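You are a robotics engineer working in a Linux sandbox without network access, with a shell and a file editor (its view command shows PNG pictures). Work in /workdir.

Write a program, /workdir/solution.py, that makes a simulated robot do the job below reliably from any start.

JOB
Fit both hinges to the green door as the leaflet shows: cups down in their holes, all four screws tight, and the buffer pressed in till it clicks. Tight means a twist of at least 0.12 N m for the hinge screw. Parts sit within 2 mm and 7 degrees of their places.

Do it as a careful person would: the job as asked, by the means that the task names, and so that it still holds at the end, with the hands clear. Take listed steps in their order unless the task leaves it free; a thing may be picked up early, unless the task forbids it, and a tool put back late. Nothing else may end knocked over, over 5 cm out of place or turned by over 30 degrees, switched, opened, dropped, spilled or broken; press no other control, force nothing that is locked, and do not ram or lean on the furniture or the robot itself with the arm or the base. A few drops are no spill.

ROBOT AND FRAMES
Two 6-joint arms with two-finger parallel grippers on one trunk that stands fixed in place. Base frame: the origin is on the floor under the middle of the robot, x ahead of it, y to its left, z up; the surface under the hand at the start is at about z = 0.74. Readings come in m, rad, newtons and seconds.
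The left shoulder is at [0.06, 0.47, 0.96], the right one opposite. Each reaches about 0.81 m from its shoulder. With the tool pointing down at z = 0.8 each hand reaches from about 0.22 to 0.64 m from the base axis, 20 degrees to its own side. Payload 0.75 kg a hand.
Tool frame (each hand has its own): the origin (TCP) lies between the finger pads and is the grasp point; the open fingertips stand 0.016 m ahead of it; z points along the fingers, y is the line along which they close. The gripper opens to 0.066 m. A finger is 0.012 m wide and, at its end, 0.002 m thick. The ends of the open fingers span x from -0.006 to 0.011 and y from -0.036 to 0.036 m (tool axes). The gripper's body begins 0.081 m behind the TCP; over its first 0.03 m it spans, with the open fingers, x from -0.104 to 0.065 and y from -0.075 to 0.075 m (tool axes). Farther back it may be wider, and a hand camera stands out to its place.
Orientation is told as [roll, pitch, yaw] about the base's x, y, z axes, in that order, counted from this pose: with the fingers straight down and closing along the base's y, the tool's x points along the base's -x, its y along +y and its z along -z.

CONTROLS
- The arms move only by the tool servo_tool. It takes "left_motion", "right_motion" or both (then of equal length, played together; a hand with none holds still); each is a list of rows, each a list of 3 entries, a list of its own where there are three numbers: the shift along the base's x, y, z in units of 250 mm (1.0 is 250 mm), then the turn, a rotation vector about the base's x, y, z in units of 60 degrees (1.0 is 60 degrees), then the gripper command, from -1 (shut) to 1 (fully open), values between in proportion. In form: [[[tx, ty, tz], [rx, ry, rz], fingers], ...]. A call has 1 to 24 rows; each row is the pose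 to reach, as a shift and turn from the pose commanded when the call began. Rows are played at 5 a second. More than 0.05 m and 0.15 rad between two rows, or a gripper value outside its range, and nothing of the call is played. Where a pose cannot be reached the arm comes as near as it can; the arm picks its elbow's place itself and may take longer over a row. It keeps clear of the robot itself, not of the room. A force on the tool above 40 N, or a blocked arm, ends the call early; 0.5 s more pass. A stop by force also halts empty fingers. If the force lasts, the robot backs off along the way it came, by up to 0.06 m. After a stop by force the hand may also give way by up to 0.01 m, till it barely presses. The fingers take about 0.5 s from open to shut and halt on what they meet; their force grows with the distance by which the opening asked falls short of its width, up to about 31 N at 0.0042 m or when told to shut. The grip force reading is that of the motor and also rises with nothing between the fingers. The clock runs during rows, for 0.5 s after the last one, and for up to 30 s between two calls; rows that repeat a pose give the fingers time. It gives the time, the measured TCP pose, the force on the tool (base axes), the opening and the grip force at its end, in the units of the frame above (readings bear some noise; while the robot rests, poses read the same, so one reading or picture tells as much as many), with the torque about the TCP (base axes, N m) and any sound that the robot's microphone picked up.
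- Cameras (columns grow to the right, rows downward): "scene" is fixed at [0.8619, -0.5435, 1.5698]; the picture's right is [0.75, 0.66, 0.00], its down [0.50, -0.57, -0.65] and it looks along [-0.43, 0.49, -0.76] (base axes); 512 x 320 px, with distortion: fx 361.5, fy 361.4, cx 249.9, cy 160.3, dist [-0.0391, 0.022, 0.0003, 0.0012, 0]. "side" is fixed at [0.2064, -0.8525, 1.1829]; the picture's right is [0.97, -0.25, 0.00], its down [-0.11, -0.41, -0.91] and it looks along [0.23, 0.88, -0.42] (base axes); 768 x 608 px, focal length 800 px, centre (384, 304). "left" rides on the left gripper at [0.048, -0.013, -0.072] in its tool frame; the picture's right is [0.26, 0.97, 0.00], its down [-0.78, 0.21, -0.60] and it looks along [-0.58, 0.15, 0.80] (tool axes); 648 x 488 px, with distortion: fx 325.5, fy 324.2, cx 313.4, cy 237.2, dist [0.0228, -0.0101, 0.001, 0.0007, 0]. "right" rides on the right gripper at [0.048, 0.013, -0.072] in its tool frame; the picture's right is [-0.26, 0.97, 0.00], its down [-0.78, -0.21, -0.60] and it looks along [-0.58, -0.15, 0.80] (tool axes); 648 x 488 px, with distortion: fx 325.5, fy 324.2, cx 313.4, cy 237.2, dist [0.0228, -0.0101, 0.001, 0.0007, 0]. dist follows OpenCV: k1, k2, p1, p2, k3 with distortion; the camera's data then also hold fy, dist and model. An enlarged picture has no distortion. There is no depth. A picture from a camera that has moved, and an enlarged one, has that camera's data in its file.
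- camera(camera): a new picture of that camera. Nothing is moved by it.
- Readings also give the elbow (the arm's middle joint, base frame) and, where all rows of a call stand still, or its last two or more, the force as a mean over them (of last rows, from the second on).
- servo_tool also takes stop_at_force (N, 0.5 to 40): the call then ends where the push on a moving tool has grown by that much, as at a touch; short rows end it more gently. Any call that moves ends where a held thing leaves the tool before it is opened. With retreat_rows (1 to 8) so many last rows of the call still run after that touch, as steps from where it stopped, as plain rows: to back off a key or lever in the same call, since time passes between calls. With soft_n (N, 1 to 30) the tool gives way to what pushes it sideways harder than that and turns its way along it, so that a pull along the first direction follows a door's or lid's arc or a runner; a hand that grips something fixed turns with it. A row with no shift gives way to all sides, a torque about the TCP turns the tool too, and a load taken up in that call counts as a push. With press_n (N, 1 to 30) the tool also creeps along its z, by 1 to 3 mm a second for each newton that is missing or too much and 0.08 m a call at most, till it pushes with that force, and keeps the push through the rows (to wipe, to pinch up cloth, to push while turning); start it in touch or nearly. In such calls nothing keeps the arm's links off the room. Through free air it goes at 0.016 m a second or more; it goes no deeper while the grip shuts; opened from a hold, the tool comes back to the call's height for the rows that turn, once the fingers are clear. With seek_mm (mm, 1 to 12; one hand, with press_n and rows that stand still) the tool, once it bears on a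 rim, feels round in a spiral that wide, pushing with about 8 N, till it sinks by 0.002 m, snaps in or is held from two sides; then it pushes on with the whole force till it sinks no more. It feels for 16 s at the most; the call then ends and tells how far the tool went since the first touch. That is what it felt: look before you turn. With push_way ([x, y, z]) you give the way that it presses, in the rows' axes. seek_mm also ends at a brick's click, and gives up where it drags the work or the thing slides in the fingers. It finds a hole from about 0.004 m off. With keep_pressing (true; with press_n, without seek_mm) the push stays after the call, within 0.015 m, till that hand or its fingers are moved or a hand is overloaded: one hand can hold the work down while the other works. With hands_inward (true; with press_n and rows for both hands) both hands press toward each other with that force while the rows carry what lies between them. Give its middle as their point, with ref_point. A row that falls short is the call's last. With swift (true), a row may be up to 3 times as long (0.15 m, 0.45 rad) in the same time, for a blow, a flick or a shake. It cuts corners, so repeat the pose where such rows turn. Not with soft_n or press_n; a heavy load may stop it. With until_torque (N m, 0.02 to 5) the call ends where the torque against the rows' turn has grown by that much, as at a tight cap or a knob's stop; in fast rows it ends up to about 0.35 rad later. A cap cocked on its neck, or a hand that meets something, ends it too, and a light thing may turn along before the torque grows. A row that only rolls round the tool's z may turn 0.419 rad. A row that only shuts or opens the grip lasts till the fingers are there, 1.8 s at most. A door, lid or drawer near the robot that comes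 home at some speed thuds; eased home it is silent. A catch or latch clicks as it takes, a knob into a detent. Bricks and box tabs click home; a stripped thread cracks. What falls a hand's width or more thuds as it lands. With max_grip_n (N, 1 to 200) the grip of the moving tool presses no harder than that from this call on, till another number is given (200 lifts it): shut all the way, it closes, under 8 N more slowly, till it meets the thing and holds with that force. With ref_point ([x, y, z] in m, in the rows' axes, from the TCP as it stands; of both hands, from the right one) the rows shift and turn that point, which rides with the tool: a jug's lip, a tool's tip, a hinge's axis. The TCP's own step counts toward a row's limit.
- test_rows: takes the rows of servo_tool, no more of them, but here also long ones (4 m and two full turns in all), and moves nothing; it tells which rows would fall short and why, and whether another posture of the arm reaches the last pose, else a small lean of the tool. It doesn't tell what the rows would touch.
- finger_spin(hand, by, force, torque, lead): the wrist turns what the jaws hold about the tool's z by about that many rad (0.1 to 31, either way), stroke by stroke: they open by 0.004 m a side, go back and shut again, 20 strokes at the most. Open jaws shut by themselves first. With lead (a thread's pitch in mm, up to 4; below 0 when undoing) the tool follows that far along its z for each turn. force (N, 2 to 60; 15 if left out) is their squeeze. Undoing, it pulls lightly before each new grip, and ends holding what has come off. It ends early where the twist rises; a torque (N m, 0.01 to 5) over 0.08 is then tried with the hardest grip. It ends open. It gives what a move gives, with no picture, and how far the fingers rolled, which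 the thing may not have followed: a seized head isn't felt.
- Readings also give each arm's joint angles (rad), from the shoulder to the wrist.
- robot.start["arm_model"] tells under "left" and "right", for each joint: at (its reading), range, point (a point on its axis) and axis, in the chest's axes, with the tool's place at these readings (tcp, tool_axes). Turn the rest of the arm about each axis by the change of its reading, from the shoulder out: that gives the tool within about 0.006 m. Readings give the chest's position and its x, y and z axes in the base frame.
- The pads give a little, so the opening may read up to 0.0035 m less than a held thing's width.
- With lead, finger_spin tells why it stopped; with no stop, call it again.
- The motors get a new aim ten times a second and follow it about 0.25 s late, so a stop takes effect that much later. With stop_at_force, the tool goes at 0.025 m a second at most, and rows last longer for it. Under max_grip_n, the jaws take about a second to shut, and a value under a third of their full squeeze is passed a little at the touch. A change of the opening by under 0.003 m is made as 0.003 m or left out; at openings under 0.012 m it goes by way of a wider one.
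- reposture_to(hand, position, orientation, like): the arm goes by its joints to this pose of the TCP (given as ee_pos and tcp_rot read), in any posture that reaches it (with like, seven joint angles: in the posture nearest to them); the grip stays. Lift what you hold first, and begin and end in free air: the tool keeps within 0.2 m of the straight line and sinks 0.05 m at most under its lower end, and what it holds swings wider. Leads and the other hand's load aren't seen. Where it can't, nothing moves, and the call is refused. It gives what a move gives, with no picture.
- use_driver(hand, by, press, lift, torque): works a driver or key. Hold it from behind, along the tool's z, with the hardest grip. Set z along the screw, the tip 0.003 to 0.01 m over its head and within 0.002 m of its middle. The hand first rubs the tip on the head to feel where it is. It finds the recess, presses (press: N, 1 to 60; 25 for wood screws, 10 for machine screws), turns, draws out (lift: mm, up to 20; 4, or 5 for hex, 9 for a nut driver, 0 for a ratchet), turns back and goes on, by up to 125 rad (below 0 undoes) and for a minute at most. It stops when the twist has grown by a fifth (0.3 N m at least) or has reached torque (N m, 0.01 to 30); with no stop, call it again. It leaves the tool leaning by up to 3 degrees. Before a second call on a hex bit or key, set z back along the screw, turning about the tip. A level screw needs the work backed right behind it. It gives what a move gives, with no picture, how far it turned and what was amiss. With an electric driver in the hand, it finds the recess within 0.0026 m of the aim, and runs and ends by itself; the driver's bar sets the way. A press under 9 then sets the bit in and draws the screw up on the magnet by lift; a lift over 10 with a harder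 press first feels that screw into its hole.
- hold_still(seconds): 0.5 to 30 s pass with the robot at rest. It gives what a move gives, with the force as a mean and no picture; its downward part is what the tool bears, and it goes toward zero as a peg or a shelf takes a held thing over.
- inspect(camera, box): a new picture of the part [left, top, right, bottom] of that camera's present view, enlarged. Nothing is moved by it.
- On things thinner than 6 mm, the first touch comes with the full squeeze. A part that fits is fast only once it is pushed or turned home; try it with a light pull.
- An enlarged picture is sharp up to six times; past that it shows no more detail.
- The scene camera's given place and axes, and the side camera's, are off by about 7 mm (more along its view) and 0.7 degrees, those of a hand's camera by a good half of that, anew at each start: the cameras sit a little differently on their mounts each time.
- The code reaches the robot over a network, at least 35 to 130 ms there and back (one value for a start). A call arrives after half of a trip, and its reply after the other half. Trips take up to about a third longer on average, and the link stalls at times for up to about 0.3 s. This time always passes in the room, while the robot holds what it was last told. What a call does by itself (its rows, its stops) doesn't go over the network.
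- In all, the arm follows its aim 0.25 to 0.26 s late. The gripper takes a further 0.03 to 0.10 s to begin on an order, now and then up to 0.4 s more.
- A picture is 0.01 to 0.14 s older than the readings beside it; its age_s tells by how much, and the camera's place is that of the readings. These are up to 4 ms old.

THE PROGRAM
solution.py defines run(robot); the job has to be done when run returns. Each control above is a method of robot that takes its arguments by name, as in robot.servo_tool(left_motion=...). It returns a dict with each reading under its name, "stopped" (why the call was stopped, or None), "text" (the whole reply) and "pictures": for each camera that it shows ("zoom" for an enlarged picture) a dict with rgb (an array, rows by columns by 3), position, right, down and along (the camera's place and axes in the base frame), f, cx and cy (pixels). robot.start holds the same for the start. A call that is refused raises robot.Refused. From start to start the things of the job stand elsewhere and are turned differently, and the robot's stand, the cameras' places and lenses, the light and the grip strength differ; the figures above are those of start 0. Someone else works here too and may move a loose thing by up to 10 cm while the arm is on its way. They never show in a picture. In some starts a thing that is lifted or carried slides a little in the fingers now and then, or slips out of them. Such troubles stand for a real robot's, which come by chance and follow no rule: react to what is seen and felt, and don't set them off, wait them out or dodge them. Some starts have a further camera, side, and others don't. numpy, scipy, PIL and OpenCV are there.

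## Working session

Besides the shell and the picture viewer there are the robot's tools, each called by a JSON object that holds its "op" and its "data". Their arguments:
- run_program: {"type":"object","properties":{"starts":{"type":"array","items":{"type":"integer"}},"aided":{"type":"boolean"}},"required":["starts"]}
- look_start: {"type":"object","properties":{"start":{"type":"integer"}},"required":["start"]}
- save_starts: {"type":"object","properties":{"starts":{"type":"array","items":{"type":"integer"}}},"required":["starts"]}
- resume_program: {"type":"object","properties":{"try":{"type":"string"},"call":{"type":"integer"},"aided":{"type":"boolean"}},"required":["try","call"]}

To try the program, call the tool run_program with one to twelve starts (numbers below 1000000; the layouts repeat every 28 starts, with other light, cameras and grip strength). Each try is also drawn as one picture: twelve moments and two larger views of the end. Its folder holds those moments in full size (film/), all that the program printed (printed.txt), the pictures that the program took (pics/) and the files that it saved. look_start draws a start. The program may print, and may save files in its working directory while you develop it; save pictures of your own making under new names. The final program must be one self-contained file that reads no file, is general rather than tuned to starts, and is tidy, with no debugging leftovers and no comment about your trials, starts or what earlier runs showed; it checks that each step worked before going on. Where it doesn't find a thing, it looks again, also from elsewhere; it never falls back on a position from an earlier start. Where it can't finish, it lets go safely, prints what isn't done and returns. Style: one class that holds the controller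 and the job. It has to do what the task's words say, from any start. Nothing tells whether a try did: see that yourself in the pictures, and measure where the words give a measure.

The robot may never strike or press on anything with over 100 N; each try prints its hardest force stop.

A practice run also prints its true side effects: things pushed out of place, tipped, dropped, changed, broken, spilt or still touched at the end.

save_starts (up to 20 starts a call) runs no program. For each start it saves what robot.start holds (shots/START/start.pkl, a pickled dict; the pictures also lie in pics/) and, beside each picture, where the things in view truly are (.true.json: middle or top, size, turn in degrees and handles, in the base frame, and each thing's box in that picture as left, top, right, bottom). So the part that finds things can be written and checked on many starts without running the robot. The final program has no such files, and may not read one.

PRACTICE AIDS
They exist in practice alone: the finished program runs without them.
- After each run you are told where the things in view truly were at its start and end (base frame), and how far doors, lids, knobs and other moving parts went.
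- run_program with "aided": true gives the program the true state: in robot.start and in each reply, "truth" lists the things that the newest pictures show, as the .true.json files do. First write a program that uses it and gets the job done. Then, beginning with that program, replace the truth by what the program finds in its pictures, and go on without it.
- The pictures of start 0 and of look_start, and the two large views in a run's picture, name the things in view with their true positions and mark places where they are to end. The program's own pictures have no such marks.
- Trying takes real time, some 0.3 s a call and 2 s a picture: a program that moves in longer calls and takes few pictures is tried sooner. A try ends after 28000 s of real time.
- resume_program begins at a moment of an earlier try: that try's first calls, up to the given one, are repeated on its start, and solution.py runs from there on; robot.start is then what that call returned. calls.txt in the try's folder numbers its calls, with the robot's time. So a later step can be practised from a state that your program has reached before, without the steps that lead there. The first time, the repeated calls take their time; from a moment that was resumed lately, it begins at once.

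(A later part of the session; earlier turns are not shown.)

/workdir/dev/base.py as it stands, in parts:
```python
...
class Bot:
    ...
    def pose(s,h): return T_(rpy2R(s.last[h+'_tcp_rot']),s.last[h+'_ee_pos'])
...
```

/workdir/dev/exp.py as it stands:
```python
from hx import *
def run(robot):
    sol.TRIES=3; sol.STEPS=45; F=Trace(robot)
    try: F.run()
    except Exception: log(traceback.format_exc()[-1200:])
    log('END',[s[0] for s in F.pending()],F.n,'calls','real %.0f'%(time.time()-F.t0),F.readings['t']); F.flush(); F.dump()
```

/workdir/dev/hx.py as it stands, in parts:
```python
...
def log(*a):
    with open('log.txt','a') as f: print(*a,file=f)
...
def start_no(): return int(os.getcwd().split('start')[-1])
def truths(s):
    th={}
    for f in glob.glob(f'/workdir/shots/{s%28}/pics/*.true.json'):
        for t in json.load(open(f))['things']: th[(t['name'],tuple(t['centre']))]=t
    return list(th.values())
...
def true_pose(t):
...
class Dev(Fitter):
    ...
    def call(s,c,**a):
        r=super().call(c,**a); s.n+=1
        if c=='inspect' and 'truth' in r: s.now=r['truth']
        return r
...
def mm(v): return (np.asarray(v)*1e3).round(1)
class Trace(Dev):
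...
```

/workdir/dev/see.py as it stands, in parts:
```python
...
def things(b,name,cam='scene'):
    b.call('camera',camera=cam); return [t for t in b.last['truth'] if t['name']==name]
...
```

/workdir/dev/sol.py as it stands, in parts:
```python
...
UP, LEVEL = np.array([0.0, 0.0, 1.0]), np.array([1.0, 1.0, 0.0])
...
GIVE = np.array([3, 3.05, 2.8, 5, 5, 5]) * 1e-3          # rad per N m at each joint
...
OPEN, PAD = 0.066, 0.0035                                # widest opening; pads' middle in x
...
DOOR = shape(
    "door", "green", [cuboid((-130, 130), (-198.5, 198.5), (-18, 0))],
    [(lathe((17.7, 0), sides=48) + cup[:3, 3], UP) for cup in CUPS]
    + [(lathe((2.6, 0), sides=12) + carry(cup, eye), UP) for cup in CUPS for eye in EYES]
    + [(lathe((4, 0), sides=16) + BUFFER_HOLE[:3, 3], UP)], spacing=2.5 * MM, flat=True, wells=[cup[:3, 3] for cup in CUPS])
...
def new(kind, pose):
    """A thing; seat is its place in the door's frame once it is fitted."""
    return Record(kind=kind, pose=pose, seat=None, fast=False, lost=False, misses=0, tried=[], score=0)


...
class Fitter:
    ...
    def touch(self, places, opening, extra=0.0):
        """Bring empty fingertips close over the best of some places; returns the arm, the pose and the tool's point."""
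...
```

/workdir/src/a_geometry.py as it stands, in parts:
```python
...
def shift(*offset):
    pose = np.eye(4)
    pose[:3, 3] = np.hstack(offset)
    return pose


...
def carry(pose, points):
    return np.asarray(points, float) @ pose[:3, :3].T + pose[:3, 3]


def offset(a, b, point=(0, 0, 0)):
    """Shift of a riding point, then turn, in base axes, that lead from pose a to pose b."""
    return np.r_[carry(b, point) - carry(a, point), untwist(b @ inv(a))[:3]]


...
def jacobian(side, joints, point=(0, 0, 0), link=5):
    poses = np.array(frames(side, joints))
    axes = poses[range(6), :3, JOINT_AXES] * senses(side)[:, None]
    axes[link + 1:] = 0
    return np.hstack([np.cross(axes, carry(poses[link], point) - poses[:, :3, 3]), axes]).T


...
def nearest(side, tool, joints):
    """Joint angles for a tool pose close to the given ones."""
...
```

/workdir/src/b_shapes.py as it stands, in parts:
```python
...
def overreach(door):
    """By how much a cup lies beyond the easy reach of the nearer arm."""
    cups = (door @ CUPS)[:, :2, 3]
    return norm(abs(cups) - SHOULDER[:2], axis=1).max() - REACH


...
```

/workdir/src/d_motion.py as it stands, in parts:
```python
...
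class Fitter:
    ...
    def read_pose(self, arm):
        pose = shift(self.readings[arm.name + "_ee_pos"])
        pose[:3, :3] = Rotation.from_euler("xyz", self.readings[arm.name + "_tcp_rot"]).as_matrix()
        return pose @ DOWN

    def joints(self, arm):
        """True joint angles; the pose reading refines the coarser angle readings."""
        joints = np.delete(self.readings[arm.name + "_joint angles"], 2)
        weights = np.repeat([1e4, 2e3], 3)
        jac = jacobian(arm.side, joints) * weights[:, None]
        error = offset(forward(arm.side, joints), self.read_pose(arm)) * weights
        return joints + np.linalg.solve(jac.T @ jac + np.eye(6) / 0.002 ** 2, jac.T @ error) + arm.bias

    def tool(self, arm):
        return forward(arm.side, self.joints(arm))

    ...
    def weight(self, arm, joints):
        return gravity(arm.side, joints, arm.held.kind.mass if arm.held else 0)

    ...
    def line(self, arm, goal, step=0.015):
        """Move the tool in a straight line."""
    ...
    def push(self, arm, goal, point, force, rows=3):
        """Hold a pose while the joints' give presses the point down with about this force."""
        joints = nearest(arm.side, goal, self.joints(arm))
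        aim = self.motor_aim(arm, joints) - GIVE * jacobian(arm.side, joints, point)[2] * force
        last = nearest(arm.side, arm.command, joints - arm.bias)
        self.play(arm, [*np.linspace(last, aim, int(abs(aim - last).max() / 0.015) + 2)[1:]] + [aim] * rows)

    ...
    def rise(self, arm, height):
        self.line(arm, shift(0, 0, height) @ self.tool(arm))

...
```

```bash
cd /workdir; cat src/f_handle.py
```

```text
    # ---- choosing grips

    def grip_costs(self, thing, poses, lift, boxes, least=0.003, part=slice(None)):
        """Postures and costs, by arm, pose and grip, for taking or leaving a thing at some poses."""
        kind = thing.kind
        tools = runs(kind, poses[:, None] @ np.array([grip.tool for grip in kind.grips]), lift)
        joints, cost = np.zeros((2, *tools.shape[:3], 6)), np.zeros((2, *tools.shape[:2]))
        for opening in {grip.opening for grip in kind.grips}:
            group = np.array([grip.opening == opening for grip in kind.grips])
            for a, arm in enumerate(self.arms):
                joints[a][:, group], cost[a][:, group] = self.postures(
                    arm, tools[:, group], hand_balls(opening)[part], boxes, (least, 0.014))
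        return joints, cost

    def free_places(self, thing):
        """Poses in which a thing can be laid on the door, and the risk of each."""
        kind = thing.kind
        places, risk = map(np.array, zip(*((self.door.pose @ resting(kind, rz(angle) @ kind.rests[k], x, y, 0), risk)
                                           for x, y in SPOTS for angle in circle(16) for k, risk in kind.places.items())))
        hulls = spread(places, kind.hull)
        free = np.all([box_distance(hulls, *box).min(1) > 0.03 for box in self.obstacles(thing, self.door)], 0)
        return places[free], risk[free]

    def prospects(self, thing, targets, lift):
        """Places on the door to lay a thing down, and the cost still to come from each place and each grip."""
        kind, boxes = thing.kind, self.obstacles(thing)
        own = np.array([grip.cost for grip in kind.grips])
        direct = self.grip_costs(thing, np.array(targets), lift, boxes)[1].min(1)
        direct[:, [not grip.fine for grip in kind.grips]] = np.inf
        places, risk = self.free_places(thing)
        tall = [(pose, half) for pose, half in boxes if pose[2, 3] > TABLE + BOARD + 0.02]
        cost = self.grip_costs(thing, places, kind.lift, tall, part=slice(-11, None, 2))[1]
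        balls = hand_balls(kind.grips[0].opening)
        for k, grip in enumerate(kind.grips):
            heights = (places @ grip.tool)[:, 2] @ np.c_[balls[:, :3], np.ones(len(balls))].T - balls[:, 3]
            cost[:, :, k] += shortfall(heights.min(1) + 0.004 - TABLE - BOARD, 0.014, 0.003)
        from_grip = direct
        for _ in range(3):
            from_place = (cost + own + from_grip[:, None]).min((0, 2)) + risk + REGRIP
            from_grip = np.minimum(direct, (cost + from_place[:, None]).min(1))
        return places, from_place, from_grip + own

    def choose_grip(self, thing, from_grip):
        """The arm, the grip, the tool's pose and the drawn-back posture with which to take a thing.

        Grips like those that have been tried cost more.  Where there is no other way, the fingers may graze something.
        """
        poses, extra = stances(thing)
        tools = poses[:, None] @ np.array([grip.tool for grip in thing.kind.grips])
        extra = extra[:, None] + sum(1.5 * np.exp(-((tools - tool)[..., :3, :] ** 2 @ [2.5, 2.5, 2.5, 400]).sum(2)) for tool in thing.tried)
        for least in (0.003, 0.0, -0.003)[:1 + thing.misses]:
            joints, cost = self.grip_costs(thing, poses, self.lift(thing), self.obstacles(thing), least)
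            cost = cost + from_grip[:, None] + extra
            a, p, g = np.unravel_index(cost.argmin(), cost.shape)
            if np.isfinite(cost[a, p, g]):
                return self.arms[a], thing.kind.grips[g], tools[p, g], joints[a, p, g, 1]
        thing.lost, thing.misses = True, thing.misses + 1
        raise RuntimeError(f"no grip brings the {thing.kind.name} to its place")

    def choose_pose(self, arm, poses, lift, extra=0.0):
        """Cost, pose and lifted posture of the best of some poses for the held thing."""
        tools = runs(arm.held.kind, np.array(poses) @ inv(arm.grip.hold), lift)
        joints, cost = self.postures(arm, tools, hand_balls(arm.grip.opening), self.obstacles())
        best = np.argmin(cost + extra)
        return (cost + extra)[best], poses[best], joints[best, 2]

    def lift(self, thing):
        """How far a thing has to rise to come free."""
        return DRAW if thing.kind is DRIVER and thing.pose[2, 2] > 0.9 else thing.kind.lift

    # ---- taking and leaving things

    def holder(self, thing):
        return next((arm for arm in self.arms if arm.held is thing), None)

    def take(self, thing, from_grip):
        """Grip a thing and lift it; nothing is taken if the last look shows it elsewhere."""
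        kind = thing.kind
        arm, grip, planned, joints = self.choose_grip(thing, from_grip)
        self.travel(arm, joints, grip.opening)
        if not self.look_at(arm, thing):
            thing.misses += 1
            return
        goal = min(stances(thing)[0] @ grip.tool, key=lambda tool: norm(offset(tool, planned)[3:]))
        if norm(offset(goal, planned, grip.point) * np.repeat([1, 0.05], 3)) > 0.012:
            return
        way = goal[:3, 2] if kind.size > 0.05 else -UP
        short = shift(-way * (0.012 if kind.size < 0.05 else 0.02)) @ goal
        self.line(arm, short)
        thing.tried.append(goal)
        if self.settle(arm, short, grip.point, way, 2) and self.arrive(arm, goal, grip.point, way, 0.002 * (kind.size < 0.05)):
            self.fingers(arm, 0)
            for _ in range(3 * (kind is DRIVER)):         # a handle caught by its corners turns square in a few tries
                if self.width(arm) > grip.span + 0.0006:
                    self.fingers(arm, self.width(arm) + 0.008)
                    self.fingers(arm, 0)
        if arm.opening or abs(self.width(arm) - grip.span) > 0.35 * grip.span + 0.0015:
            thing.misses += 1
            self.fingers(arm, grip.opening)
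            self.line(arm, shift(0, 0, 0.01) @ goal @ shift(0, 0, -kind.back))
            return
        slip = untwist(shift(-grip.point) @ inv(self.tool(arm)) @ goal @ shift(grip.point)) * [0, 1, 0, 1, 0, 1]
        arm.grip = Record(**vars(grip), width=self.width(arm), first_score=0,
                          hold=shift(grip.point) @ twist(slip) @ shift(-grip.point) @ inv(grip.tool))
        arm.held, thing.seat, thing.fast = thing, None, False
        self.rise(arm, self.lift(thing))
        self.check_hold(arm)

    def check_hold(self, arm, picture=None):
        """See how the held thing sits in the fingers; returns whether that could be seen.

        In a picture of its own, a thing that fits much worse than at first is sought where it may have slid.
        """
        kind, grip, search_wide = shaded(arm.held.kind), arm.grip, picture is None
        picture = picture or self.picture(arm, carry(self.tool(arm) @ grip.hold, kind.middle), 1.3 * kind.size + 0.015)
        if kind.round:
            picture = Record(**{**vars(picture), "blinds": [], "cache": {}})
        pose, about = picture.tool @ grip.hold, picture.tool @ shift(grip.point)
        doubt = [0.1, 0.1, 0.1, 0.002, 0.0007, 0.001] if kind.round else [0.02, 0.05, 0.02, 0.002, 0.0005, 0.002]
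        windows = np.array([4, 3, 2, 1.3, 0.8, 0.6]) * kind.reach
        fit = track(picture, kind, pose, doubt, windows, about)
        if fit.score < max(0.7 * grip.first_score, 0.5):
            guesses = [about @ shift(carry(ry(angle), [0.003 * kind.reach, 0, 0])) @ inv(about) @ pose for angle in circle(6)]
            guesses += [about @ ry(pivot * DEG) @ inv(about) @ pose for pivot in both_ways(12, 24, 36) if kind.round]
            fit = max([fit] + [track(picture, kind, guess, doubt, windows, about) for guess in guesses], key=lambda fit: fit.score)
        if search_wide and fit.score < 0.7 * grip.first_score:
            down = about[:3, 1] * about[2, 1] - UP
            guesses = [shift(down * far) @ about @ ry(pivot * DEG) @ inv(about) @ pose
                       for far in np.linspace(-0.1, 0.45, 15) * kind.size for pivot in both_ways(0, 15, 30)[1:]]
            slid = max((track(picture, kind, guess, doubt, windows, about) for guess in guesses
                        if min(box_distance(about[:3, 3], guess @ at, half) for at, half in kind.boxes) < 0.005),
                       key=lambda fit: fit.score, default=fit)
            if slid.score > max(0.8 * grip.first_score, fit.score + 0.15):
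                fit = slid
        arm.held.score = fit.score
        grip.first_score = grip.first_score or max(fit.score, 0.35)
        if fit.score > max(0.55 * grip.first_score, 0.3):
            grip.hold = inv(picture.tool) @ fit.pose
            return True
        return False

    def let_go(self, arm):
        """Ease the arm, open the fingers and draw the hand back."""
        thing = arm.held
        self.push(arm, self.tool(arm), arm.grip.point, 0, rows=1)
        tool = self.tool(arm)
        thing.pose, arm.held = tool @ arm.grip.hold, None
        self.fingers(arm, arm.grip.opening)
        self.line(arm, shift(0, 0, 0.004) @ tool @ shift(0, 0, -thing.kind.back))

    def look_at(self, arm, thing):
        """See where a thing is that should be before the open hand; returns whether it was there."""
        middle = carry(thing.pose, thing.kind.middle)
        picture = self.picture(arm, middle, 1.3 * thing.kind.size + 0.02)
        if self.refine(picture, thing):
            return True
        thing.seat = None
        self.rise(arm, 0.03)
        self.find_again(thing)
        return False

    def set_down(self, arm, places, extra=0.0):
        """Lay the held thing down at the best of some places, let it go and see how it has come to rest."""
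        thing = arm.held
        for _ in range(3):
            for drop in (0, 0.006, 0.014):
                cost, pose, joints = self.choose_pose(arm, shift(0, 0, drop) @ places, thing.kind.lift, extra)
                if np.isfinite(cost):
                    break
            else:
                raise RuntimeError(f"there is no room to lay the {thing.kind.name} down")
            if self.carry_to(arm, joints):
                break
        goal, point = pose @ inv(arm.grip.hold), carry(arm.grip.hold, thing.kind.middle)
        self.line(arm, shift(0, 0, 0.008) @ goal)
        self.settle(arm, shift(0, 0, 0.008) @ goal, point, tries=1)
        self.dab(arm, goal, point, deep=0.003)
        self.let_go(arm)
        self.look_at(arm, thing)

    def set_aside(self, arm):
        """Lay the held thing down on the door wherever that is easy."""
        self.set_down(arm, *self.free_places(arm.held))

    def carry_to(self, arm, joints):
        """Carry the held thing to a posture; returns whether it still sits in the fingers much as it did."""
        before = arm.grip.hold
        self.travel(arm, joints)
        self.check_hold(arm)
        change = offset(before, arm.grip.hold)
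        return norm(change[:3]) < 0.006 and norm(change[3:]) < 8 * DEG

    def bring(self, thing, targets, lift):
        """Carry a thing to just over one of some poses, laying it down and taking it anew as needed."""
        for _ in range(12):
            arm = self.holder(thing)
            if not arm:
                self.prepare(thing)
                self.take(thing, self.prospects(thing, targets(), lift)[2])
                continue
            cost, pose, joints = self.choose_pose(arm, targets(), lift, 0 if arm.grip.fine else np.inf)
            if cost > REGRIP:
                places, from_place, _ = self.prospects(thing, targets(), lift)
                detour = self.choose_pose(arm, places, thing.kind.lift, from_place)[0]
                if detour <= cost:
                    self.set_down(arm, places, from_place if np.isfinite(detour) else 0)
                    continue
            if self.carry_to(arm, joints):
                thing.tried = []
                return arm, pose
        raise RuntimeError(f"the {thing.kind.name} does not come into a grip that serves")

    def prepare(self, thing):
        """Empty the hands, and find a thing that has gone astray."""
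        for arm in self.arms:
            if arm.held:
                self.set_aside(arm)
        if thing.lost:
            self.find_again(thing)

    def sight_door(self, arm, place, radius):
        """With a thing in hand, look at a place on the door, stepping aside if the hand hides it."""
        here = self.tool(arm)
        steps = np.array([[0, 0, 0]] + [carry(rz(angle), [far, 0, up]) for far in (0.03, 0.06, 0.09, 0.12)
                                        for up in (0, 0.02) for angle in circle(12)])
        tools = np.array([[shift(step) @ here, here] for step in steps])
        joints, cost = self.postures(arm, tools, self.balls(arm), self.obstacles())
        screens = finger_solids(np.eye(4), arm.grip.width) + solids(arm.held.kind, arm.grip.hold)
        camera, ring = arm.mount @ CAMERA[arm.name], place + lathe((radius / MM, 0), sides=8)
        for i, tool in enumerate(tools[:, 0]):
            points = carry(inv(tool), ring)
            x, y, z = carry(inv(camera), points).T
            cost[i] += 10 * norm(steps[i]) + 4 * np.mean(hidden(points, camera[:3, 3], screens) | (abs(x) > 0.85 * z) | (abs(y) > 0.65 * z))
        if cost.argmin():
            self.travel(arm, joints[cost.argmin(), 0])
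        picture = self.picture(arm, place, 0.05 + 3 * radius)
        if not (self.fit_door(picture, place) or self.fit_door(picture, place, 2.5)):
            self.door.lost = True
            raise RuntimeError("the door is not where it was")
```

```bash
cd /workdir; cat src/a_geometry.py; cat solution.py; cat dev/sumlog.sh; cat dev/ed.py; cat build.sh
```

```text
"""Fit two concealed hinges, their four screws and a buffer to the green door.

The hand cameras find everything by matching shapes, and the door serves as the target on
which both arms are calibrated.  Whatever one grip cannot bring to its place is laid down on
the door and taken again, by either arm.  Screws are stood in their pilot holes with the
fingers and run in with the electric driver, which starts when it is pushed.

Poses are 4 x 4 matrices in the base frame, lengths are in metres, shapes are drawn in mm.
"""
from collections import Counter
from contextlib import suppress
from types import SimpleNamespace as Record

import cv2
import numpy as np
from numpy.linalg import inv, norm
from scipy.ndimage import distance_transform_edt, minimum_filter1d
from scipy.optimize import least_squares
from scipy.spatial import ConvexHull
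from scipy.spatial.transform import Rotation

MM, DEG = 1e-3, np.pi / 180
UP, LEVEL = np.array([0.0, 0.0, 1.0]), np.array([1.0, 1.0, 0.0])
TABLE = 0.74


# ---------------------------------------------------------------------------------- geometry

def shift(*offset):
    pose = np.eye(4)
    pose[:3, 3] = np.hstack(offset)
    return pose


def turn(*vector):
    pose = np.eye(4)
    pose[:3, :3] = cv2.Rodrigues(np.hstack(vector).astype(float))[0]
    return pose


def rx(angle):
    return turn(angle, 0, 0)


def ry(angle):
    return turn(0, angle, 0)


def rz(angle):
    return turn(0, 0, angle)


def twist(x):
    """Pose from a rotation vector and a shift."""
    return shift(x[3:]) @ turn(x[:3])


def untwist(pose):
    return np.r_[Rotation.from_matrix(pose[:3, :3]).as_rotvec(), pose[:3, 3]]


def carry(pose, points):
    return np.asarray(points, float) @ pose[:3, :3].T + pose[:3, 3]


def offset(a, b, point=(0, 0, 0)):
    """Shift of a riding point, then turn, in base axes, that lead from pose a to pose b."""
    return np.r_[carry(b, point) - carry(a, point), untwist(b @ inv(a))[:3]]


def heading(pose):
    return np.arctan2(pose[1, 0], pose[0, 0])


def circle(count):
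    return np.arange(count) * 2 * np.pi / count


def box_distance(points, pose, half):
    d = abs((points - pose[:3, 3]) @ pose[:3, :3]) - half
    return norm(np.maximum(d, 0), axis=-1) + np.minimum(d.max(-1), 0)


# -------------------------------------------------------------------------------------- arms

SIDES = {"left": 1, "right": -1}
SHOULDER = np.array([0.06, 0.47, 0.96])
ELBOW, FOREARM, HAND = np.array([0.05955, 0.0, 0.3]), 0.3, 0.1997
ELBOW_SET = np.arctan2(ELBOW[0], ELBOW[2])
LOWEST = np.array([-3.054, -1.815, 0.035, -3.054, -1.8326, -3.054])
HIGHEST = np.array([3.054, 1.2217, 3.1067, 3.054, 2.199, 3.054])
JOINT_AXES = (2, 1, 1, 2, 1, 2)
MASSES = ((0.8, (0.02, 0, 0.2)), (0.32, (0, 0, 0.1)), (0.41, (0, 0, 0.05)),
          (0.12, (0, 0, 0.05)), (0.6, (-0.015, 0, -0.095)))
GIVE = np.array([3, 3.05, 2.8, 5, 5, 5]) * 1e-3          # rad per N m at each joint
PARKED = np.array([0.1, -0.9, 2.3, 0.0, 1.3, 0.0])
DOWN = ry(np.pi)                                         # the tool with its fingers down
CAMERA = {"left": twist([-0.5439, -0.4187, 1.2643, 0.04828, -0.01277, -0.07266]),
          "right": twist([-0.4485, -0.5827, 1.7593, 0.04824, 0.01277, -0.07203])}
OPEN, PAD = 0.066, 0.0035                                # widest opening; pads' middle in x
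BODY = [(shift(-0.03, 0, 0.805), np.array([0.22, 0.66, 0.035]))] + [
    (shift(0.06, y, 0.9), np.array([0.08, 0.08, 0.1])) for y in (-0.47, 0.47)]


def senses(side):
    return np.array([-side, 1, 1, -side, 1, -side])


def frames(side, joints):
    """Poses of the six links for any stack of joint angles; the last one is the tool."""
    angles = np.asarray(joints) * senses(side)
    origins = (SHOULDER * [1, side, 1], 0 * UP, ELBOW, 0.2 * UP, 0.1 * UP, HAND * UP)
    pose, poses = np.eye(4), []
    for j, (axis, origin) in enumerate(zip(JOINT_AXES, origins)):
        link = np.tile(shift(origin), angles.shape[:-1] + (1, 1))
        a, b = (axis + 1) % 3, (axis + 2) % 3
        link[..., a, a] = link[..., b, b] = np.cos(angles[..., j])
        link[..., b, a] = np.sin(angles[..., j])
        link[..., a, b] = -link[..., b, a]
        pose = pose @ link
        poses.append(pose)
    return poses


def forward(side, joints):
    return frames(side, joints)[-1]


def jacobian(side, joints, point=(0, 0, 0), link=5):
    poses = np.array(frames(side, joints))
    axes = poses[range(6), :3, JOINT_AXES] * senses(side)[:, None]
    axes[link + 1:] = 0
    return np.hstack([np.cross(axes, carry(poses[link], point) - poses[:, :3, 3]), axes]).T


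def gravity(side, joints, load):
    """Torque of the arm's own weight and its load about each joint."""
    masses = [*enumerate(MASSES, 1), (5, (load, (0, 0, 0)))]
    return sum(-9.81 * m * jacobian(side, joints, at, link)[2] for link, (m, at) in masses)


def nearest(side, tool, joints):
    """Joint angles for a tool pose close to the given ones."""
    for _ in range(6):
        jac = jacobian(side, joints)
        error = offset(forward(side, joints), tool)
        joints = joints + np.linalg.solve(jac.T @ jac + 1e-6 * np.eye(6), jac.T @ error)
    return joints


def inverse(side, tools):
    """Both wrist postures for a stack of tool poses, and how awkward each one is."""
    x, y, z = np.moveaxis(tools[..., :3, 3] - HAND * tools[..., :3, 2] - SHOULDER * [1, side, 1], -1, 0)
    upper, waist = norm(ELBOW), np.arctan2(y, x)
    bend = np.arccos(np.clip((x * x + y * y + z * z - upper ** 2 - FOREARM ** 2) / (2 * upper * FOREARM), -1, 1))
    lift = np.arctan2(np.hypot(x, y), z) - np.arctan2(FOREARM * np.sin(bend), upper + FOREARM * np.cos(bend))
    c, s, cp, sp = np.cos(waist), np.sin(waist), np.cos(lift + bend), np.sin(lift + bend)
    forearm = np.stack([c * cp, s * cp, -sp, -s, c, 0 * c, c * sp, s * sp, cp], -1).reshape(x.shape + (3, 3))
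    m = forearm @ tools[..., :3, :3]
    joints = np.array([np.stack([waist, lift - ELBOW_SET, bend + ELBOW_SET,
                                 np.arctan2(k * m[..., 1, 2], k * m[..., 0, 2]),
                                 k * np.arccos(np.clip(m[..., 2, 2], -1, 1)),
                                 np.arctan2(k * m[..., 2, 1], -k * m[..., 2, 0])], -1)
                       for k in (1, -1)]) * senses(side)
    room = (np.minimum(joints - LOWEST, HIGHEST - joints) + [0, 0.1, 1, 0, 0, 0]).min(-1)
    strain = (shortfall(bend, 1.0, 0.4) * 2 + shortfall(np.pi - bend, 0.9, 0.5)
              + shortfall(room, 0.4, 0.14) + shortfall(abs(joints[..., 4]), 0.5, 0.22))
    return joints, strain


def shortfall(value, easy, least):
    """Cost that is zero above easy, one at least and infinite below it."""
    return np.where(value < least, np.inf, (np.maximum(easy - value, 0) / (easy - least)) ** 2)


def hand_balls(opening):
    """Spheres (x, y, z, radius) in the tool frame that cover the fingers, gripper and camera."""
    balls = [[tip + (root - tip) * f, s * (opening / 2 + 0.001 + 0.016 * f), 0.015 - 0.069 * f, 0.0002 + 0.0145 * f]
             for s in (1, -1) for tip, root in ((-0.001, -0.02), (0.008, 0.021))
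             for f in (0, 0.07, 0.15, 0.25, 0.38, 0.52, 0.68, 0.85, 1)]
    balls += [[x, s * (opening / 2 + 0.017), -0.069, 0.019] for x in (-0.01, 0.01) for s in (1, -1)]
    balls += [[x, y, -0.09, 0.023] for x in (-0.007, 0.007) for y in np.linspace(-0.064, 0.064, 8)]
    balls += [[0.052, y, -0.086, 0.021] for y in (-0.013, 0.013)]
    balls += [[x, y, z, 0.024] for x, z in ((-0.098, -0.117), (-0.076, -0.128), (-0.052, -0.128))
              for y in (-0.01, 0.01)]
    return np.array(balls + [[-0.008, 0, -0.118, 0.035], [0, 0, -0.155, 0.037], [0, 0, -0.195, 0.039]])


def spread(poses, balls):
    return balls[:, :3] @ np.swapaxes(poses[..., :3, :3], -1, -2) + poses[..., None, :3, 3]


def clearance(side, joints, balls, boxes):
    """Least distance of hand and forearm from the table and the boxes, for each posture."""
    poses = frames(side, joints)
    forearm = np.array([[0, 0, z, 0.036] for z in np.arange(0.04, 0.29, 0.04)])
    points = np.concatenate([spread(poses[5], balls), spread(poses[2], forearm)], -2)
    radii = np.r_[balls[:, 3], forearm[:, 3]]
    distance = points[..., 2] - TABLE
    for pose, half in BODY + boxes:
        close = ((points - pose[:3, 3]) ** 2).sum(-1) < (norm(half) + 0.08) ** 2
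        distance[close] = np.minimum(distance[close], box_distance(points[close], pose, half))
    return (distance - radii).min(-1)


def between(a, b, step):
    """Postures on the way from a to b; while the wrist is nearly straight, only its pitch moves."""
    pitch = np.linspace(a[4], b[4], 100)
    progress = np.r_[0, np.cumsum(np.clip(abs(pitch[1:]) - 0.11, 1e-4, 0.15))]
    path = a + np.outer(progress / progress[-1], b - a)
    path[:, 4] = pitch
    length = np.r_[0, np.cumsum(abs(np.diff(path, axis=0)).max(1) + 1e-9)]
    marks = np.linspace(0, length[-1], int(length[-1] / step) + 2)[1:]
    return np.array([np.interp(marks, length, angles) for angles in path.T]).T


def paced(side, corners, balls, room):
    """Postures, one a row, along a path: slow where there is little room, and resting at its corners."""
    rows = []
    for a, b in zip(corners, corners[1:]):
        path = np.vstack([a, between(a, b, 0.01)])
        sweeps = norm(np.diff(spread(forward(side, path), balls), axis=0), axis=2).max(1)
        allowed = np.clip(0.6 * minimum_filter1d(room(path[1:]), 15), 0.015, 0.07)
        times = np.cumsum(np.maximum(sweeps / allowed, abs(np.diff(path, axis=0)).max(1) / 0.09))
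        rows += [*path[1 + np.searchsorted(times, np.arange(1, times[-1]))], b, b]
    return rows[:-1]


def route(start, goal, room, rng, margin=0.03):
    """Corners of a free path in joint space, found with two random trees, or None."""
    ends = np.array([start, goal])
    tight = room(ends) - 0.002

    def free(a, b):
        joints = between(a, b, 0.02)
        needed = (tight + 0.09 * abs(joints[:, None] - ends).max(2)).min(1)
        return (room(joints) > np.minimum(needed, margin)).all()

    def branch(tree, i):
        return [] if i < 0 else branch(tree, tree[i][1]) + [tree[i][0]]

    if free(start, goal):
        return [start, goal]
    trees = [[(start, -1)], [(goal, -1)]]
    for count in range(1200):
        scatter = rng.normal(0, 0.15 + count / 1000, 6) * [0.5, 1, 1, 1, 1, 1] - [0, 0.15, 0.1, 0, 0, 0]
        new = np.clip(start + (goal - start) * rng.random() + scatter, LOWEST + 0.15, HIGHEST - 0.15)
        new[2] = np.clip(new[2], 0.6, 2.75)
        for second, tree in enumerate(trees[::1 - 2 * (count % 2)]):
            i = np.argmin(norm([node - new for node, _ in tree], axis=1))
            step = new - tree[i][0]
            new = new if second else tree[i][0] + step * min(1, 0.6 / abs(step).max())
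            new[4] = np.copysign(max(abs(new[4]), 0.3), new[4])
            if not free(tree[i][0], new):
                break
            tree.append((new, i))
        else:
            path = branch(trees[0], len(trees[0]) - 1) + branch(trees[1], len(trees[1]) - 1)[-2::-1]
            corners = [0]
            while corners[-1] < len(path) - 1:
                i = corners[-1]
                corners.append(next(j for j in range(len(path) - 1, i, -1) if j == i + 1 or free(path[i], path[j])))
            return [path[i] for i in corners]
    return None


import sys; sys.path.insert(0,'/workdir/dev')
exec(open('/workdir/dev/exp.py').read())
#!/bin/bash
# compact summary of runs: step -> calls, failures
for d in "$@"; do echo "== $d"; grep 'STEP\|FAIL\|END\|Error' $d/log.txt | sed -e 's/ real=.*//' -e 's/STEP //' -e 's/ [a-z_]* t=[0-9]*$//' -e 's/; the commanded.*//' -e 's/see whether a \(.*\) is in its hole/see \1/' | tr -s ' ' | cut -c1-150 | tr '\n' '|'; echo; done
def sub(path, old, new, count=1):
    path='/workdir/src/'+path if not path.startswith('/') else path
    s=open(path).read()
    assert s.count(old)>=1, (path, old)
    open(path,'w').write(s.replace(old,new,count))
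def redef(path, name, new):
    "replace a method or function (by name) with new text"
    import re
    path=path if path.startswith('/') else '/workdir/src/'+path; L=open(path).read().split('\n')
    i=next(k for k,l in enumerate(L) if re.match(r'\s*def '+name+r'\(',l)); ind=len(L[i])-len(L[i].lstrip())
    j=i+1
    while j<len(L) and (not L[j].strip() or len(L[j])-len(L[j].lstrip())>ind): j+=1
    while not L[j-1].strip(): j-=1
    open(path,'w').write('\n'.join(L[:i]+(new.strip('\n').split('\n') if new.strip() else [])+L[j+(not new.strip()):]))
#!/bin/bash
cd /workdir; cat src/[a-z]_*.py > dev/sol.py
```

```bash
cd /workdir; cat > tmp/doors.py <<'E'
import sys; sys.path.insert(0,'/workdir/dev')
from hx import *
for s in range(28):
    for t in truths(s):
        if t['name']=='wall unit door':
            K,T=true_pose(t); print(s,t['centre'][:2],'%.0f'%(overreach(T)*1e3), {k:v for k,v in t.items() if k not in ('centre','name','box')} if s==0 else '')
E
python3 tmp/doors.py
```

```text
0 [0.555, 0.0] 14 {'size': [0.397, 0.26, 0.018], 'yaw': -90.0, 'tilt': 0, 'foot_top_z': [0.74, 0.758]}
1 [0.455, -0.1] -7 
2 [0.505, 0.1] 30 
3 [0.455, 0.1] -7 
5 [0.505, 0.0] -29 
6 [0.505, -0.05] -0 
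7 [0.455, 0.1] -7 
8 [0.605, -0.05] 83 
9 [0.505, 0.0] -29 
10 [0.455, 0.1] -7 
11 [0.505, 0.0] -29 
12 [0.505, 0.05] -0 
13 [0.505, 0.0] -29 
14 [0.505, 0.05] -0 
15 [0.505, 0.05] -0 
16 [0.505, 0.05] -0 
17 [0.505, 0.05] -0 
18 [0.505, 0.0] -29 
19 [0.555, 0.0] 14 
20 [0.505, -0.1] 30 
21 [0.505, 0.05] -0 
22 [0.505, -0.1] 30 
23 [0.505, 0.05] -0 
24 [0.505, 0.0] -29 
26 [0.505, 0.05] -0 
27 [0.505, 0.05] -0 
```

```bash
cd /workdir; cat > dev/exp_drag.py <<'E'
from hx import *
def run(robot):
    F=Trace(robot)
    try: go(F,robot)
    except Exception: log(traceback.format_exc()[-1200:])
def go(F,robot):
    for t in truths(start_no()):
        K,T=true_pose(t)
        if K is DOOR: F.door=new(K,T)
        elif K is not None: F.things.append(new(K,T))
    def door():
        r=F.call('camera',camera='scene'); t=[t for t in r['truth'] if t['name']=='wall unit door'][0]
        F.door.pose=true_pose(t)[1]; return t['centre'],t['yaw']
    log(door())
    def st(tag,arm,goal,point): log(tag,mm(offset(goal,F.tool(arm),point)[:3]),'F',F.readings[arm.name+'_wrist_force'])
    way=np.array([-.02,-.02,0]); 
    for mode,force,opening in (('push',30,.04),('push',60,.04),('press',15,.04),('press',30,.04),('push',60,0),('press',30,0)):
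      try:
        start=F.door.pose[:3,3].copy(); way=-way if norm(start[:2]-[.505,.1])>.015 and way[0]<0 else -abs(way)
        spots = [(ahead, aside) for ahead in (0.03, 0.05, 0.07) for aside in (-0.04, -0.02, 0, 0.02, 0.04)]
        places = [start + (way * ahead + np.cross(UP, way) * aside) / norm(way) for ahead, aside in spots]
        arm, goal, point = F.touch(places, opening, [40 * abs(aside) - 5 * ahead for ahead, aside in spots])
        log(mode,force,opening,arm.name,goal[:3,2].round(2),goal[:3,1].round(2),mm(carry(goal,point)),way)
        F.line(arm, shift(0, 0, 0.003) @ goal); st('over',arm,goal,point)
        if mode=='push':
            for f in (15,30,45,60):
                if f<=force: F.push(arm, goal, point, f); st('f%d'%f,arm,goal,point)
            for part in (.25,.5,.75,1,1.3):
                F.push(arm, shift(way*part) @ goal, point, force); st('p%.2f'%part,arm,goal,point)
        else:
            F.push(arm, goal, point, 5)
            g=2*arm.opening/OPEN-1
            r=F.call('servo_tool',**{arm.name+'_motion':[[[0,0,0],[0,0,0],g]]*8+[[(way*k/10/.25).tolist(),[0,0,0],g] for k in range(1,14)]},press_n=force,push_way=[0,0,-1])
            log(r['text'][:500]); st('pressed',arm,goal,point); arm.command=F.read_pose(arm); arm.jolted=True
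        F.push(arm, F.tool(arm), point, 0); F.rise(arm,.04)
        log(door())
      except RuntimeError as e:
        log('ERR',e); F.rise(arm,.04); log(door())
E
cp dev/exp_drag.py dev/exp.py; ./build.sh
```

```text
(no output)
```

{"op": "run_program", "data": {"starts": [2], "aided": true}}

```text
start 2: the program ran to its end; ended at 91 s after 57 calls; force stops 3, the hardest at 46 N; side effects: none; picture: runs/047_start2/film.png
truly, at the start (base frame, m): concealed hinge middle [0.453, 0.541, 0.783], turned -102.0 degrees; concealed hinge middle [0.668, 0.38, 0.783], turned 52.0 degrees; hinge screw middle [0.357, -0.119, 0.744], turned 70.0 degrees; hinge screw middle [0.35, 0.055, 0.744], turned -74.0 degrees; hinge screw middle [0.418, -0.283, 0.744], turned -140.0 degrees; hinge screw middle [0.351, -0.198, 0.744], turned 66.0 degrees; door buffer middle [0.465, -0.297, 0.748], turned -140.0 degrees; wall unit door middle [0.505, 0.1, 0.749], turned -90.0 degrees; screw block middle [0.445, -0.2, 0.749], turned -90.0 degrees; electric cross screwdriver middle [0.625, -0.215, 0.899], turned -95.0 degrees; hinge block middle [0.515, 0.41, 0.749], turned -90.0 degrees; way bar (green end pushed in: it drives in; red: o middle [0.62, -0.214, 0.848], slid to 0.005 (shut -0.005, open 0.005); cross screwdriver middle [0.618, -0.298, 0.841], turned -95.0 degrees; electric cross screwdriver shaft middle [0.626, -0.215, 0.795], turned to -0.0 degrees (shut 0.0, open 360.0); tool block middle [0.622, -0.257, 0.775], turned -95.0 degrees
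truly, at the end (base frame, m): concealed hinge middle [0.453, 0.541, 0.783], turned -102.0 degrees; concealed hinge middle [0.668, 0.38, 0.783], turned 52.0 degrees; hinge screw middle [0.357, -0.119, 0.744], turned 70.0 degrees; hinge screw middle [0.35, 0.055, 0.744], turned -74.0 degrees; hinge screw middle [0.418, -0.283, 0.744], turned -140.0 degrees; hinge screw middle [0.351, -0.198, 0.744], turned 66.0 degrees; door buffer middle [0.465, -0.297, 0.748], turned -140.0 degrees; wall unit door middle [0.504, 0.099, 0.749], turned -90.0 degrees; screw block middle [0.445, -0.2, 0.749], turned -90.0 degrees; electric cross screwdriver shaft middle [0.626, -0.215, 0.795], turned to -0.0 degrees (shut 0.0, open 360.0); way bar (green end pushed in: it drives in; red: o middle [0.62, -0.214, 0.848], slid to 0.005 (shut -0.005, open 0.005); electric cross screwdriver middle [0.625, -0.215, 0.899], turned -95.0 degrees; tool block middle [0.622, -0.257, 0.775], turned -95.0 degrees; cross screwdriver middle [0.618, -0.298, 0.841], turned -95.0 degrees; hinge block middle [0.515, 0.41, 0.749], turned -90.0 degrees
truly, parts that move: way bar (green end pushed in: it drives in; red: o slides from -5 (shut) to 5 (open) mm: 5 at the start, 5 to 5 on the way, 5 at the end; electric cross screwdriver shaft turns from 0 (shut) to 360 (open) degrees: -0 at the start, -0 to -0 on the way, -0 at the end
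```

```bash
cd /workdir; cat runs/047*/log.txt | cut -c1-400
```

```text
([0.505, 0.1, 0.749], -90.0)
push 30 0.04 left [ 0.25 -0.11 -0.96] [0.38 0.92 0.  ] [455.5  50.5 758. ] [-0.02 -0.02 -0.  ]
over [ 4.9 -1.7 12.7] F [0.5, -0.9, 1.7]
f15 [1.6 1.7 1.6] F [-0.8, 0.9, 13.1]
f30 [1.6 1.6 1.4] F [-1.7, 1.6, 22.3]
p0.25 [1.3 1.7 1.4] F [-2.4, 4.3, 21.2]
p0.50 [0.9 1.5 1.3] F [-0.7, 6.7, 22.5]
p0.75 [0.5 1.4 1.3] F [-1.4, 8.1, 23.8]
p1.00 [0.3 1.2 1.4] F [-1.1, 9.5, 24.6]
p1.30 [-0.1  1.1  1.5] F [-0.9, 11.5, 24.3]
([0.505, 0.1, 0.749], -90.0)
push 60 0.04 left [ 0.25 -0.11 -0.96] [0.38 0.92 0.  ] [455.5  50.5 758. ] [-0.02 -0.02 -0.  ]
over [ 1.  -5.9 12.4] F [0.6, -0.4, 0.8]
f15 [-1.3 -2.5  1.6] F [-1.5, 1.0, 12.2]
f30 [-1.3 -2.6  1.4] F [-3.1, 2.1, 22.6]
f45 [-1.2 -2.6  1.1] F [-1.1, 1.1, 32.2]
ERR the left arm was stopped: stopped in row 4 (left hand): the force on the tool passed its limit at 42 N (the readings are from after the stop); the commanded pose is now the measured one
([0.505, 0.1, 0.749], -90.0)
 25 take_aim False
press 15 0.04 left [ 0.25 -0.11 -0.96] [0.38 0.92 0.  ] [455.5  50.5 758. ] [-0.02 -0.02 -0.  ]
over [ 0.7 -4.5 13.2] F [-0.3, 0.8, 0.7]
t: 44.5
left_ee_pos: [0.4595, 0.0391, 0.7773]
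left_tcp_rot: [-0.002, -0.314, -0.354]
left_wrist_force: [-0.9, 9.5, 14.2]
left_ft_torque: [-0.15, 0.17, -0.1]
left_width: 0.0389
left_grip_force: 0.2
left_joint angles: [0.874, 0.871, 0.0, 1.185, -0.208, 0.822, 0.641]
left_elbow: [0.2319, 0.264, 1.1068]
right_ee_pos: [0.2415, -0.4518, 1.0618]
right_tcp_rot: [-0.002, -0.436, 0.098]
right_wrist_force: [0.1, -0.2, -0.4]
right_ft_torque: [0.01, -0.01, -0.02]
right_width: 0.0661
right_grip_force: 0.1
rig
pressed [  0.6 -10.2   1.3] F [-0.9, 9.5, 14.2]
([0.505, 0.1, 0.749], -90.0)
 33 take_aim False
press 30 0.04 left [ 0.25 -0.11 -0.96] [0.38 0.92 0.  ] [455.5  50.5 758. ] [-0.02 -0.02 -0.  ]
over [ 2.8 -3.4 13.6] F [-0.1, -1.2, 0.9]
t: 60.6
left_ee_pos: [0.4687, 0.0322, 0.7777]
left_tcp_rot: [-0.023, -0.351, -0.347]
left_wrist_force: [1.7, -1.0, 0.4]
left_ft_torque: [0.02, -0.01, 0.0]
left_width: 0.04
left_grip_force: 0.1
left_joint angles: [0.871, 0.887, 0.0, 1.162, -0.216, 0.787, 0.649]
left_elbow: [0.2342, 0.2628, 1.1032]
right_ee_pos: [0.2414, -0.452, 1.0618]
right_tcp_rot: [-0.002, -0.436, 0.098]
right_wrist_force: [0.6, 0.1, 0.9]
right_ft_torque: [0.02, 0.01, -0.04]
right_width: 0.0661
right_grip_force: 0.0
right_join
pressed [ 10.3 -17.7   1.6] F [1.7, -1.0, 0.4]
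([0.505, 0.099, 0.749], -90.0)
 40    shut w 0.0
 42 take_aim False
 42    shut w 0.0
push 60 0 left [ 0.25 -0.11 -0.96] [0.38 0.92 0.  ] [455.5  49.5 758. ] [-0.02 -0.02 -0.  ]
over [ 1.8 -5.6 15. ] F [0.1, 0.0, 1.2]
f15 [-2.3 -0.7  0.8] F [-2.2, -0.2, 11.3]
f30 [-2.3 -0.7  0.6] F [-2.2, 0.5, 20.4]
f45 [-2.2 -0.7  0.3] F [-2.7, 1.3, 31.6]
ERR the left arm was stopped: stopped in row 5 (left hand): the force on the tool passed its limit at 46 N (the readings are from after the stop); the commanded pose is now the measured one
([0.505, 0.099, 0.749], -90.0)
 51 take_aim False
 51    shut w 0.0
press 30 0 left [ 0.25 -0.11 -0.96] [0.38 0.92 0.  ] [455.5  49.5 758. ] [-0.02 -0.02 -0.  ]
over [ 0.6 -4.5 13.3] F [-1.8, -0.1, 0.1]
t: 87.3
left_ee_pos: [0.4676, 0.0321, 0.776]
left_tcp_rot: [-0.017, -0.351, -0.355]
left_wrist_force: [-7.4, 16.7, 30.4]
left_ft_torque: [0.22, 0.14, -0.06]
left_width: 0.0
left_grip_force: 0.1
left_joint angles: [0.873, 0.888, 0.0, 1.164, -0.22, 0.787, 0.646]
left_elbow: [0.234, 0.263, 1.103]
right_ee_pos: [0.2415, -0.452, 1.0619]
right_tcp_rot: [-0.002, -0.438, 0.098]
right_wrist_force: [0.3, -0.3, 0.6]
right_ft_torque: [0.03, -0.02, 0.01]
right_width: 0.0661
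right_grip_force: 0.0
right_joint 
pressed [  9.3 -16.6  -0.1] F [-7.4, 16.7, 30.4]
([0.504, 0.099, 0.749], -90.0)
```

```bash
cd /workdir; cat > dev/exp_drag.py <<'E'
from hx import *
def run(robot):
    F=Trace(robot)
    try: go(F,robot)
    except Exception: log(traceback.format_exc()[-1200:])
def go(F,robot):
    for t in truths(start_no()):
        K,T=true_pose(t)
        if K is DOOR: F.door=new(K,T)
        elif K is not None: F.things.append(new(K,T))
    def door():
        r=F.call('camera',camera='scene'); t=[t for t in r['truth'] if t['name']=='wall unit door'][0]
        F.door.pose=true_pose(t)[1]; return t['centre'],t['yaw']
    log(door())
    def st(tag,arm,goal,point):
        q=F.joints(arm); aim=nearest(arm.side,arm.command,q); w=np.r_[F.readings[arm.name+'_wrist_force'],F.readings[arm.name+'_ft_torque']]
        log(tag,mm(offset(goal,F.tool(arm),point)),'F',w,'dq',mm(q-aim-GIVE*F.weight(arm,q)).round(),'tau',(jacobian(arm.side,q).T@w).round(2))
    for way,force,opening in (((-.7,-.7),33,.04),((-.7,.7),33,.04),((-1,0),20,.04),((0,-1),33,0)):
      try:
        way=np.r_[way,0]*1.; start=F.door.pose[:3,3].copy()
        spots = [(ahead, aside) for ahead in (0.03, 0.05, 0.07) for aside in (-0.04, -0.02, 0, 0.02, 0.04)]
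        places = [start + (way * ahead + np.cross(UP, way) * aside) / norm(way) for ahead, aside in spots]
        arm, goal, point = F.touch(places, opening, [40 * abs(aside) - 5 * ahead for ahead, aside in spots])
        log(force,opening,arm.name,goal[:3,2].round(2),goal[:3,1].round(2),mm(carry(goal,point)),way)
        F.line(arm, shift(0, 0, 0.003) @ goal); st('over',arm,goal,point)
        F.push(arm, goal, point, force); st('f',arm,goal,point)
        for far in np.arange(.01,.11,.01):
            F.push(arm, shift(way*far) @ goal, point, force); st('p%.2f'%far,arm,goal,point)
            if offset(goal,F.tool(arm),point)[:3]@way>.02 or norm(F.readings[arm.name+'_wrist_force'])>36: break
        F.push(arm, F.tool(arm), point, 0); F.rise(arm,.04)
        log(door())
      except RuntimeError as e:
        log('ERR',e); F.rise(arm,.04); log(door())
E
cp dev/exp_drag.py dev/exp.py
```

```text
(no output)
```

{"op": "run_program", "data": {"starts": [2], "aided": true}}

```text
start 2: the program ran to its end; ended at 93 s after 51 calls; force stops 0; side effects: none; picture: runs/048_start2/film.png
truly, at the start (base frame, m): concealed hinge middle [0.453, 0.541, 0.783], turned -102.0 degrees; concealed hinge middle [0.668, 0.38, 0.783], turned 52.0 degrees; hinge screw middle [0.357, -0.119, 0.744], turned 70.0 degrees; hinge screw middle [0.35, 0.055, 0.744], turned -74.0 degrees; hinge screw middle [0.418, -0.283, 0.744], turned -140.0 degrees; hinge screw middle [0.351, -0.198, 0.744], turned 66.0 degrees; door buffer middle [0.465, -0.297, 0.748], turned -140.0 degrees; wall unit door middle [0.505, 0.1, 0.749], turned -90.0 degrees; screw block middle [0.445, -0.2, 0.749], turned -90.0 degrees; electric cross screwdriver middle [0.625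, -0.215, 0.899], turned -95.0 degrees; hinge block middle [0.515, 0.41, 0.749], turned -90.0 degrees; way bar (green end pushed in: it drives in; red: o middle [0.62, -0.214, 0.848], slid to 0.005 (shut -0.005, open 0.005); cross screwdriver middle [0.618, -0.298, 0.841], turned -95.0 degrees; electric cross screwdriver shaft middle [0.626, -0.215, 0.795], turned to -0.0 degrees (shut 0.0, open 360.0); tool block middle [0.622, -0.257, 0.775], turned -95.0 degrees
truly, at the end (base frame, m): concealed hinge middle [0.453, 0.541, 0.783], turned -102.0 degrees; concealed hinge middle [0.668, 0.38, 0.783], turned 52.0 degrees; hinge screw middle [0.356, -0.124, 0.744], turned 48.0 degrees; hinge screw middle [0.348, 0.054, 0.744], turned -91.0 degrees; hinge screw middle [0.418, -0.283, 0.744], turned -140.0 degrees; hinge screw middle [0.351, -0.198, 0.744], turned 66.0 degrees; door buffer middle [0.465, -0.297, 0.748], turned -140.0 degrees; wall unit door middle [0.486, 0.076, 0.749], turned -90.0 degrees; screw block middle [0.445, -0.2, 0.749], turned -90.0 degrees; electric cross screwdriver shaft middle [0.626, -0.215, 0.795], turned to -0.0 degrees (shut 0.0, open 360.0); way bar (green end pushed in: it drives in; red: o middle [0.62, -0.214, 0.848], slid to 0.005 (shut -0.005, open 0.005); electric cross screwdriver middle [0.625, -0.215, 0.899], turned -95.0 degrees; tool block middle [0.622, -0.257, 0.775], turned -95.0 degrees; cross screwdriver middle [0.618, -0.298, 0.841], turned -95.0 degrees; leaflet middle [0.841, 0.233, 0.873], turned -94.0 degrees; hinge block middle [0.515, 0.41, 0.749], turned -90.0 degrees
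truly, parts that move: way bar (green end pushed in: it drives in; red: o slides from -5 (shut) to 5 (open) mm: 5 at the start, 5 to 5 on the way, 5 at the end; electric cross screwdriver shaft turns from 0 (shut) to 360 (open) degrees: -0 at the start, -0 to -0 on the way, -0 at the end
```

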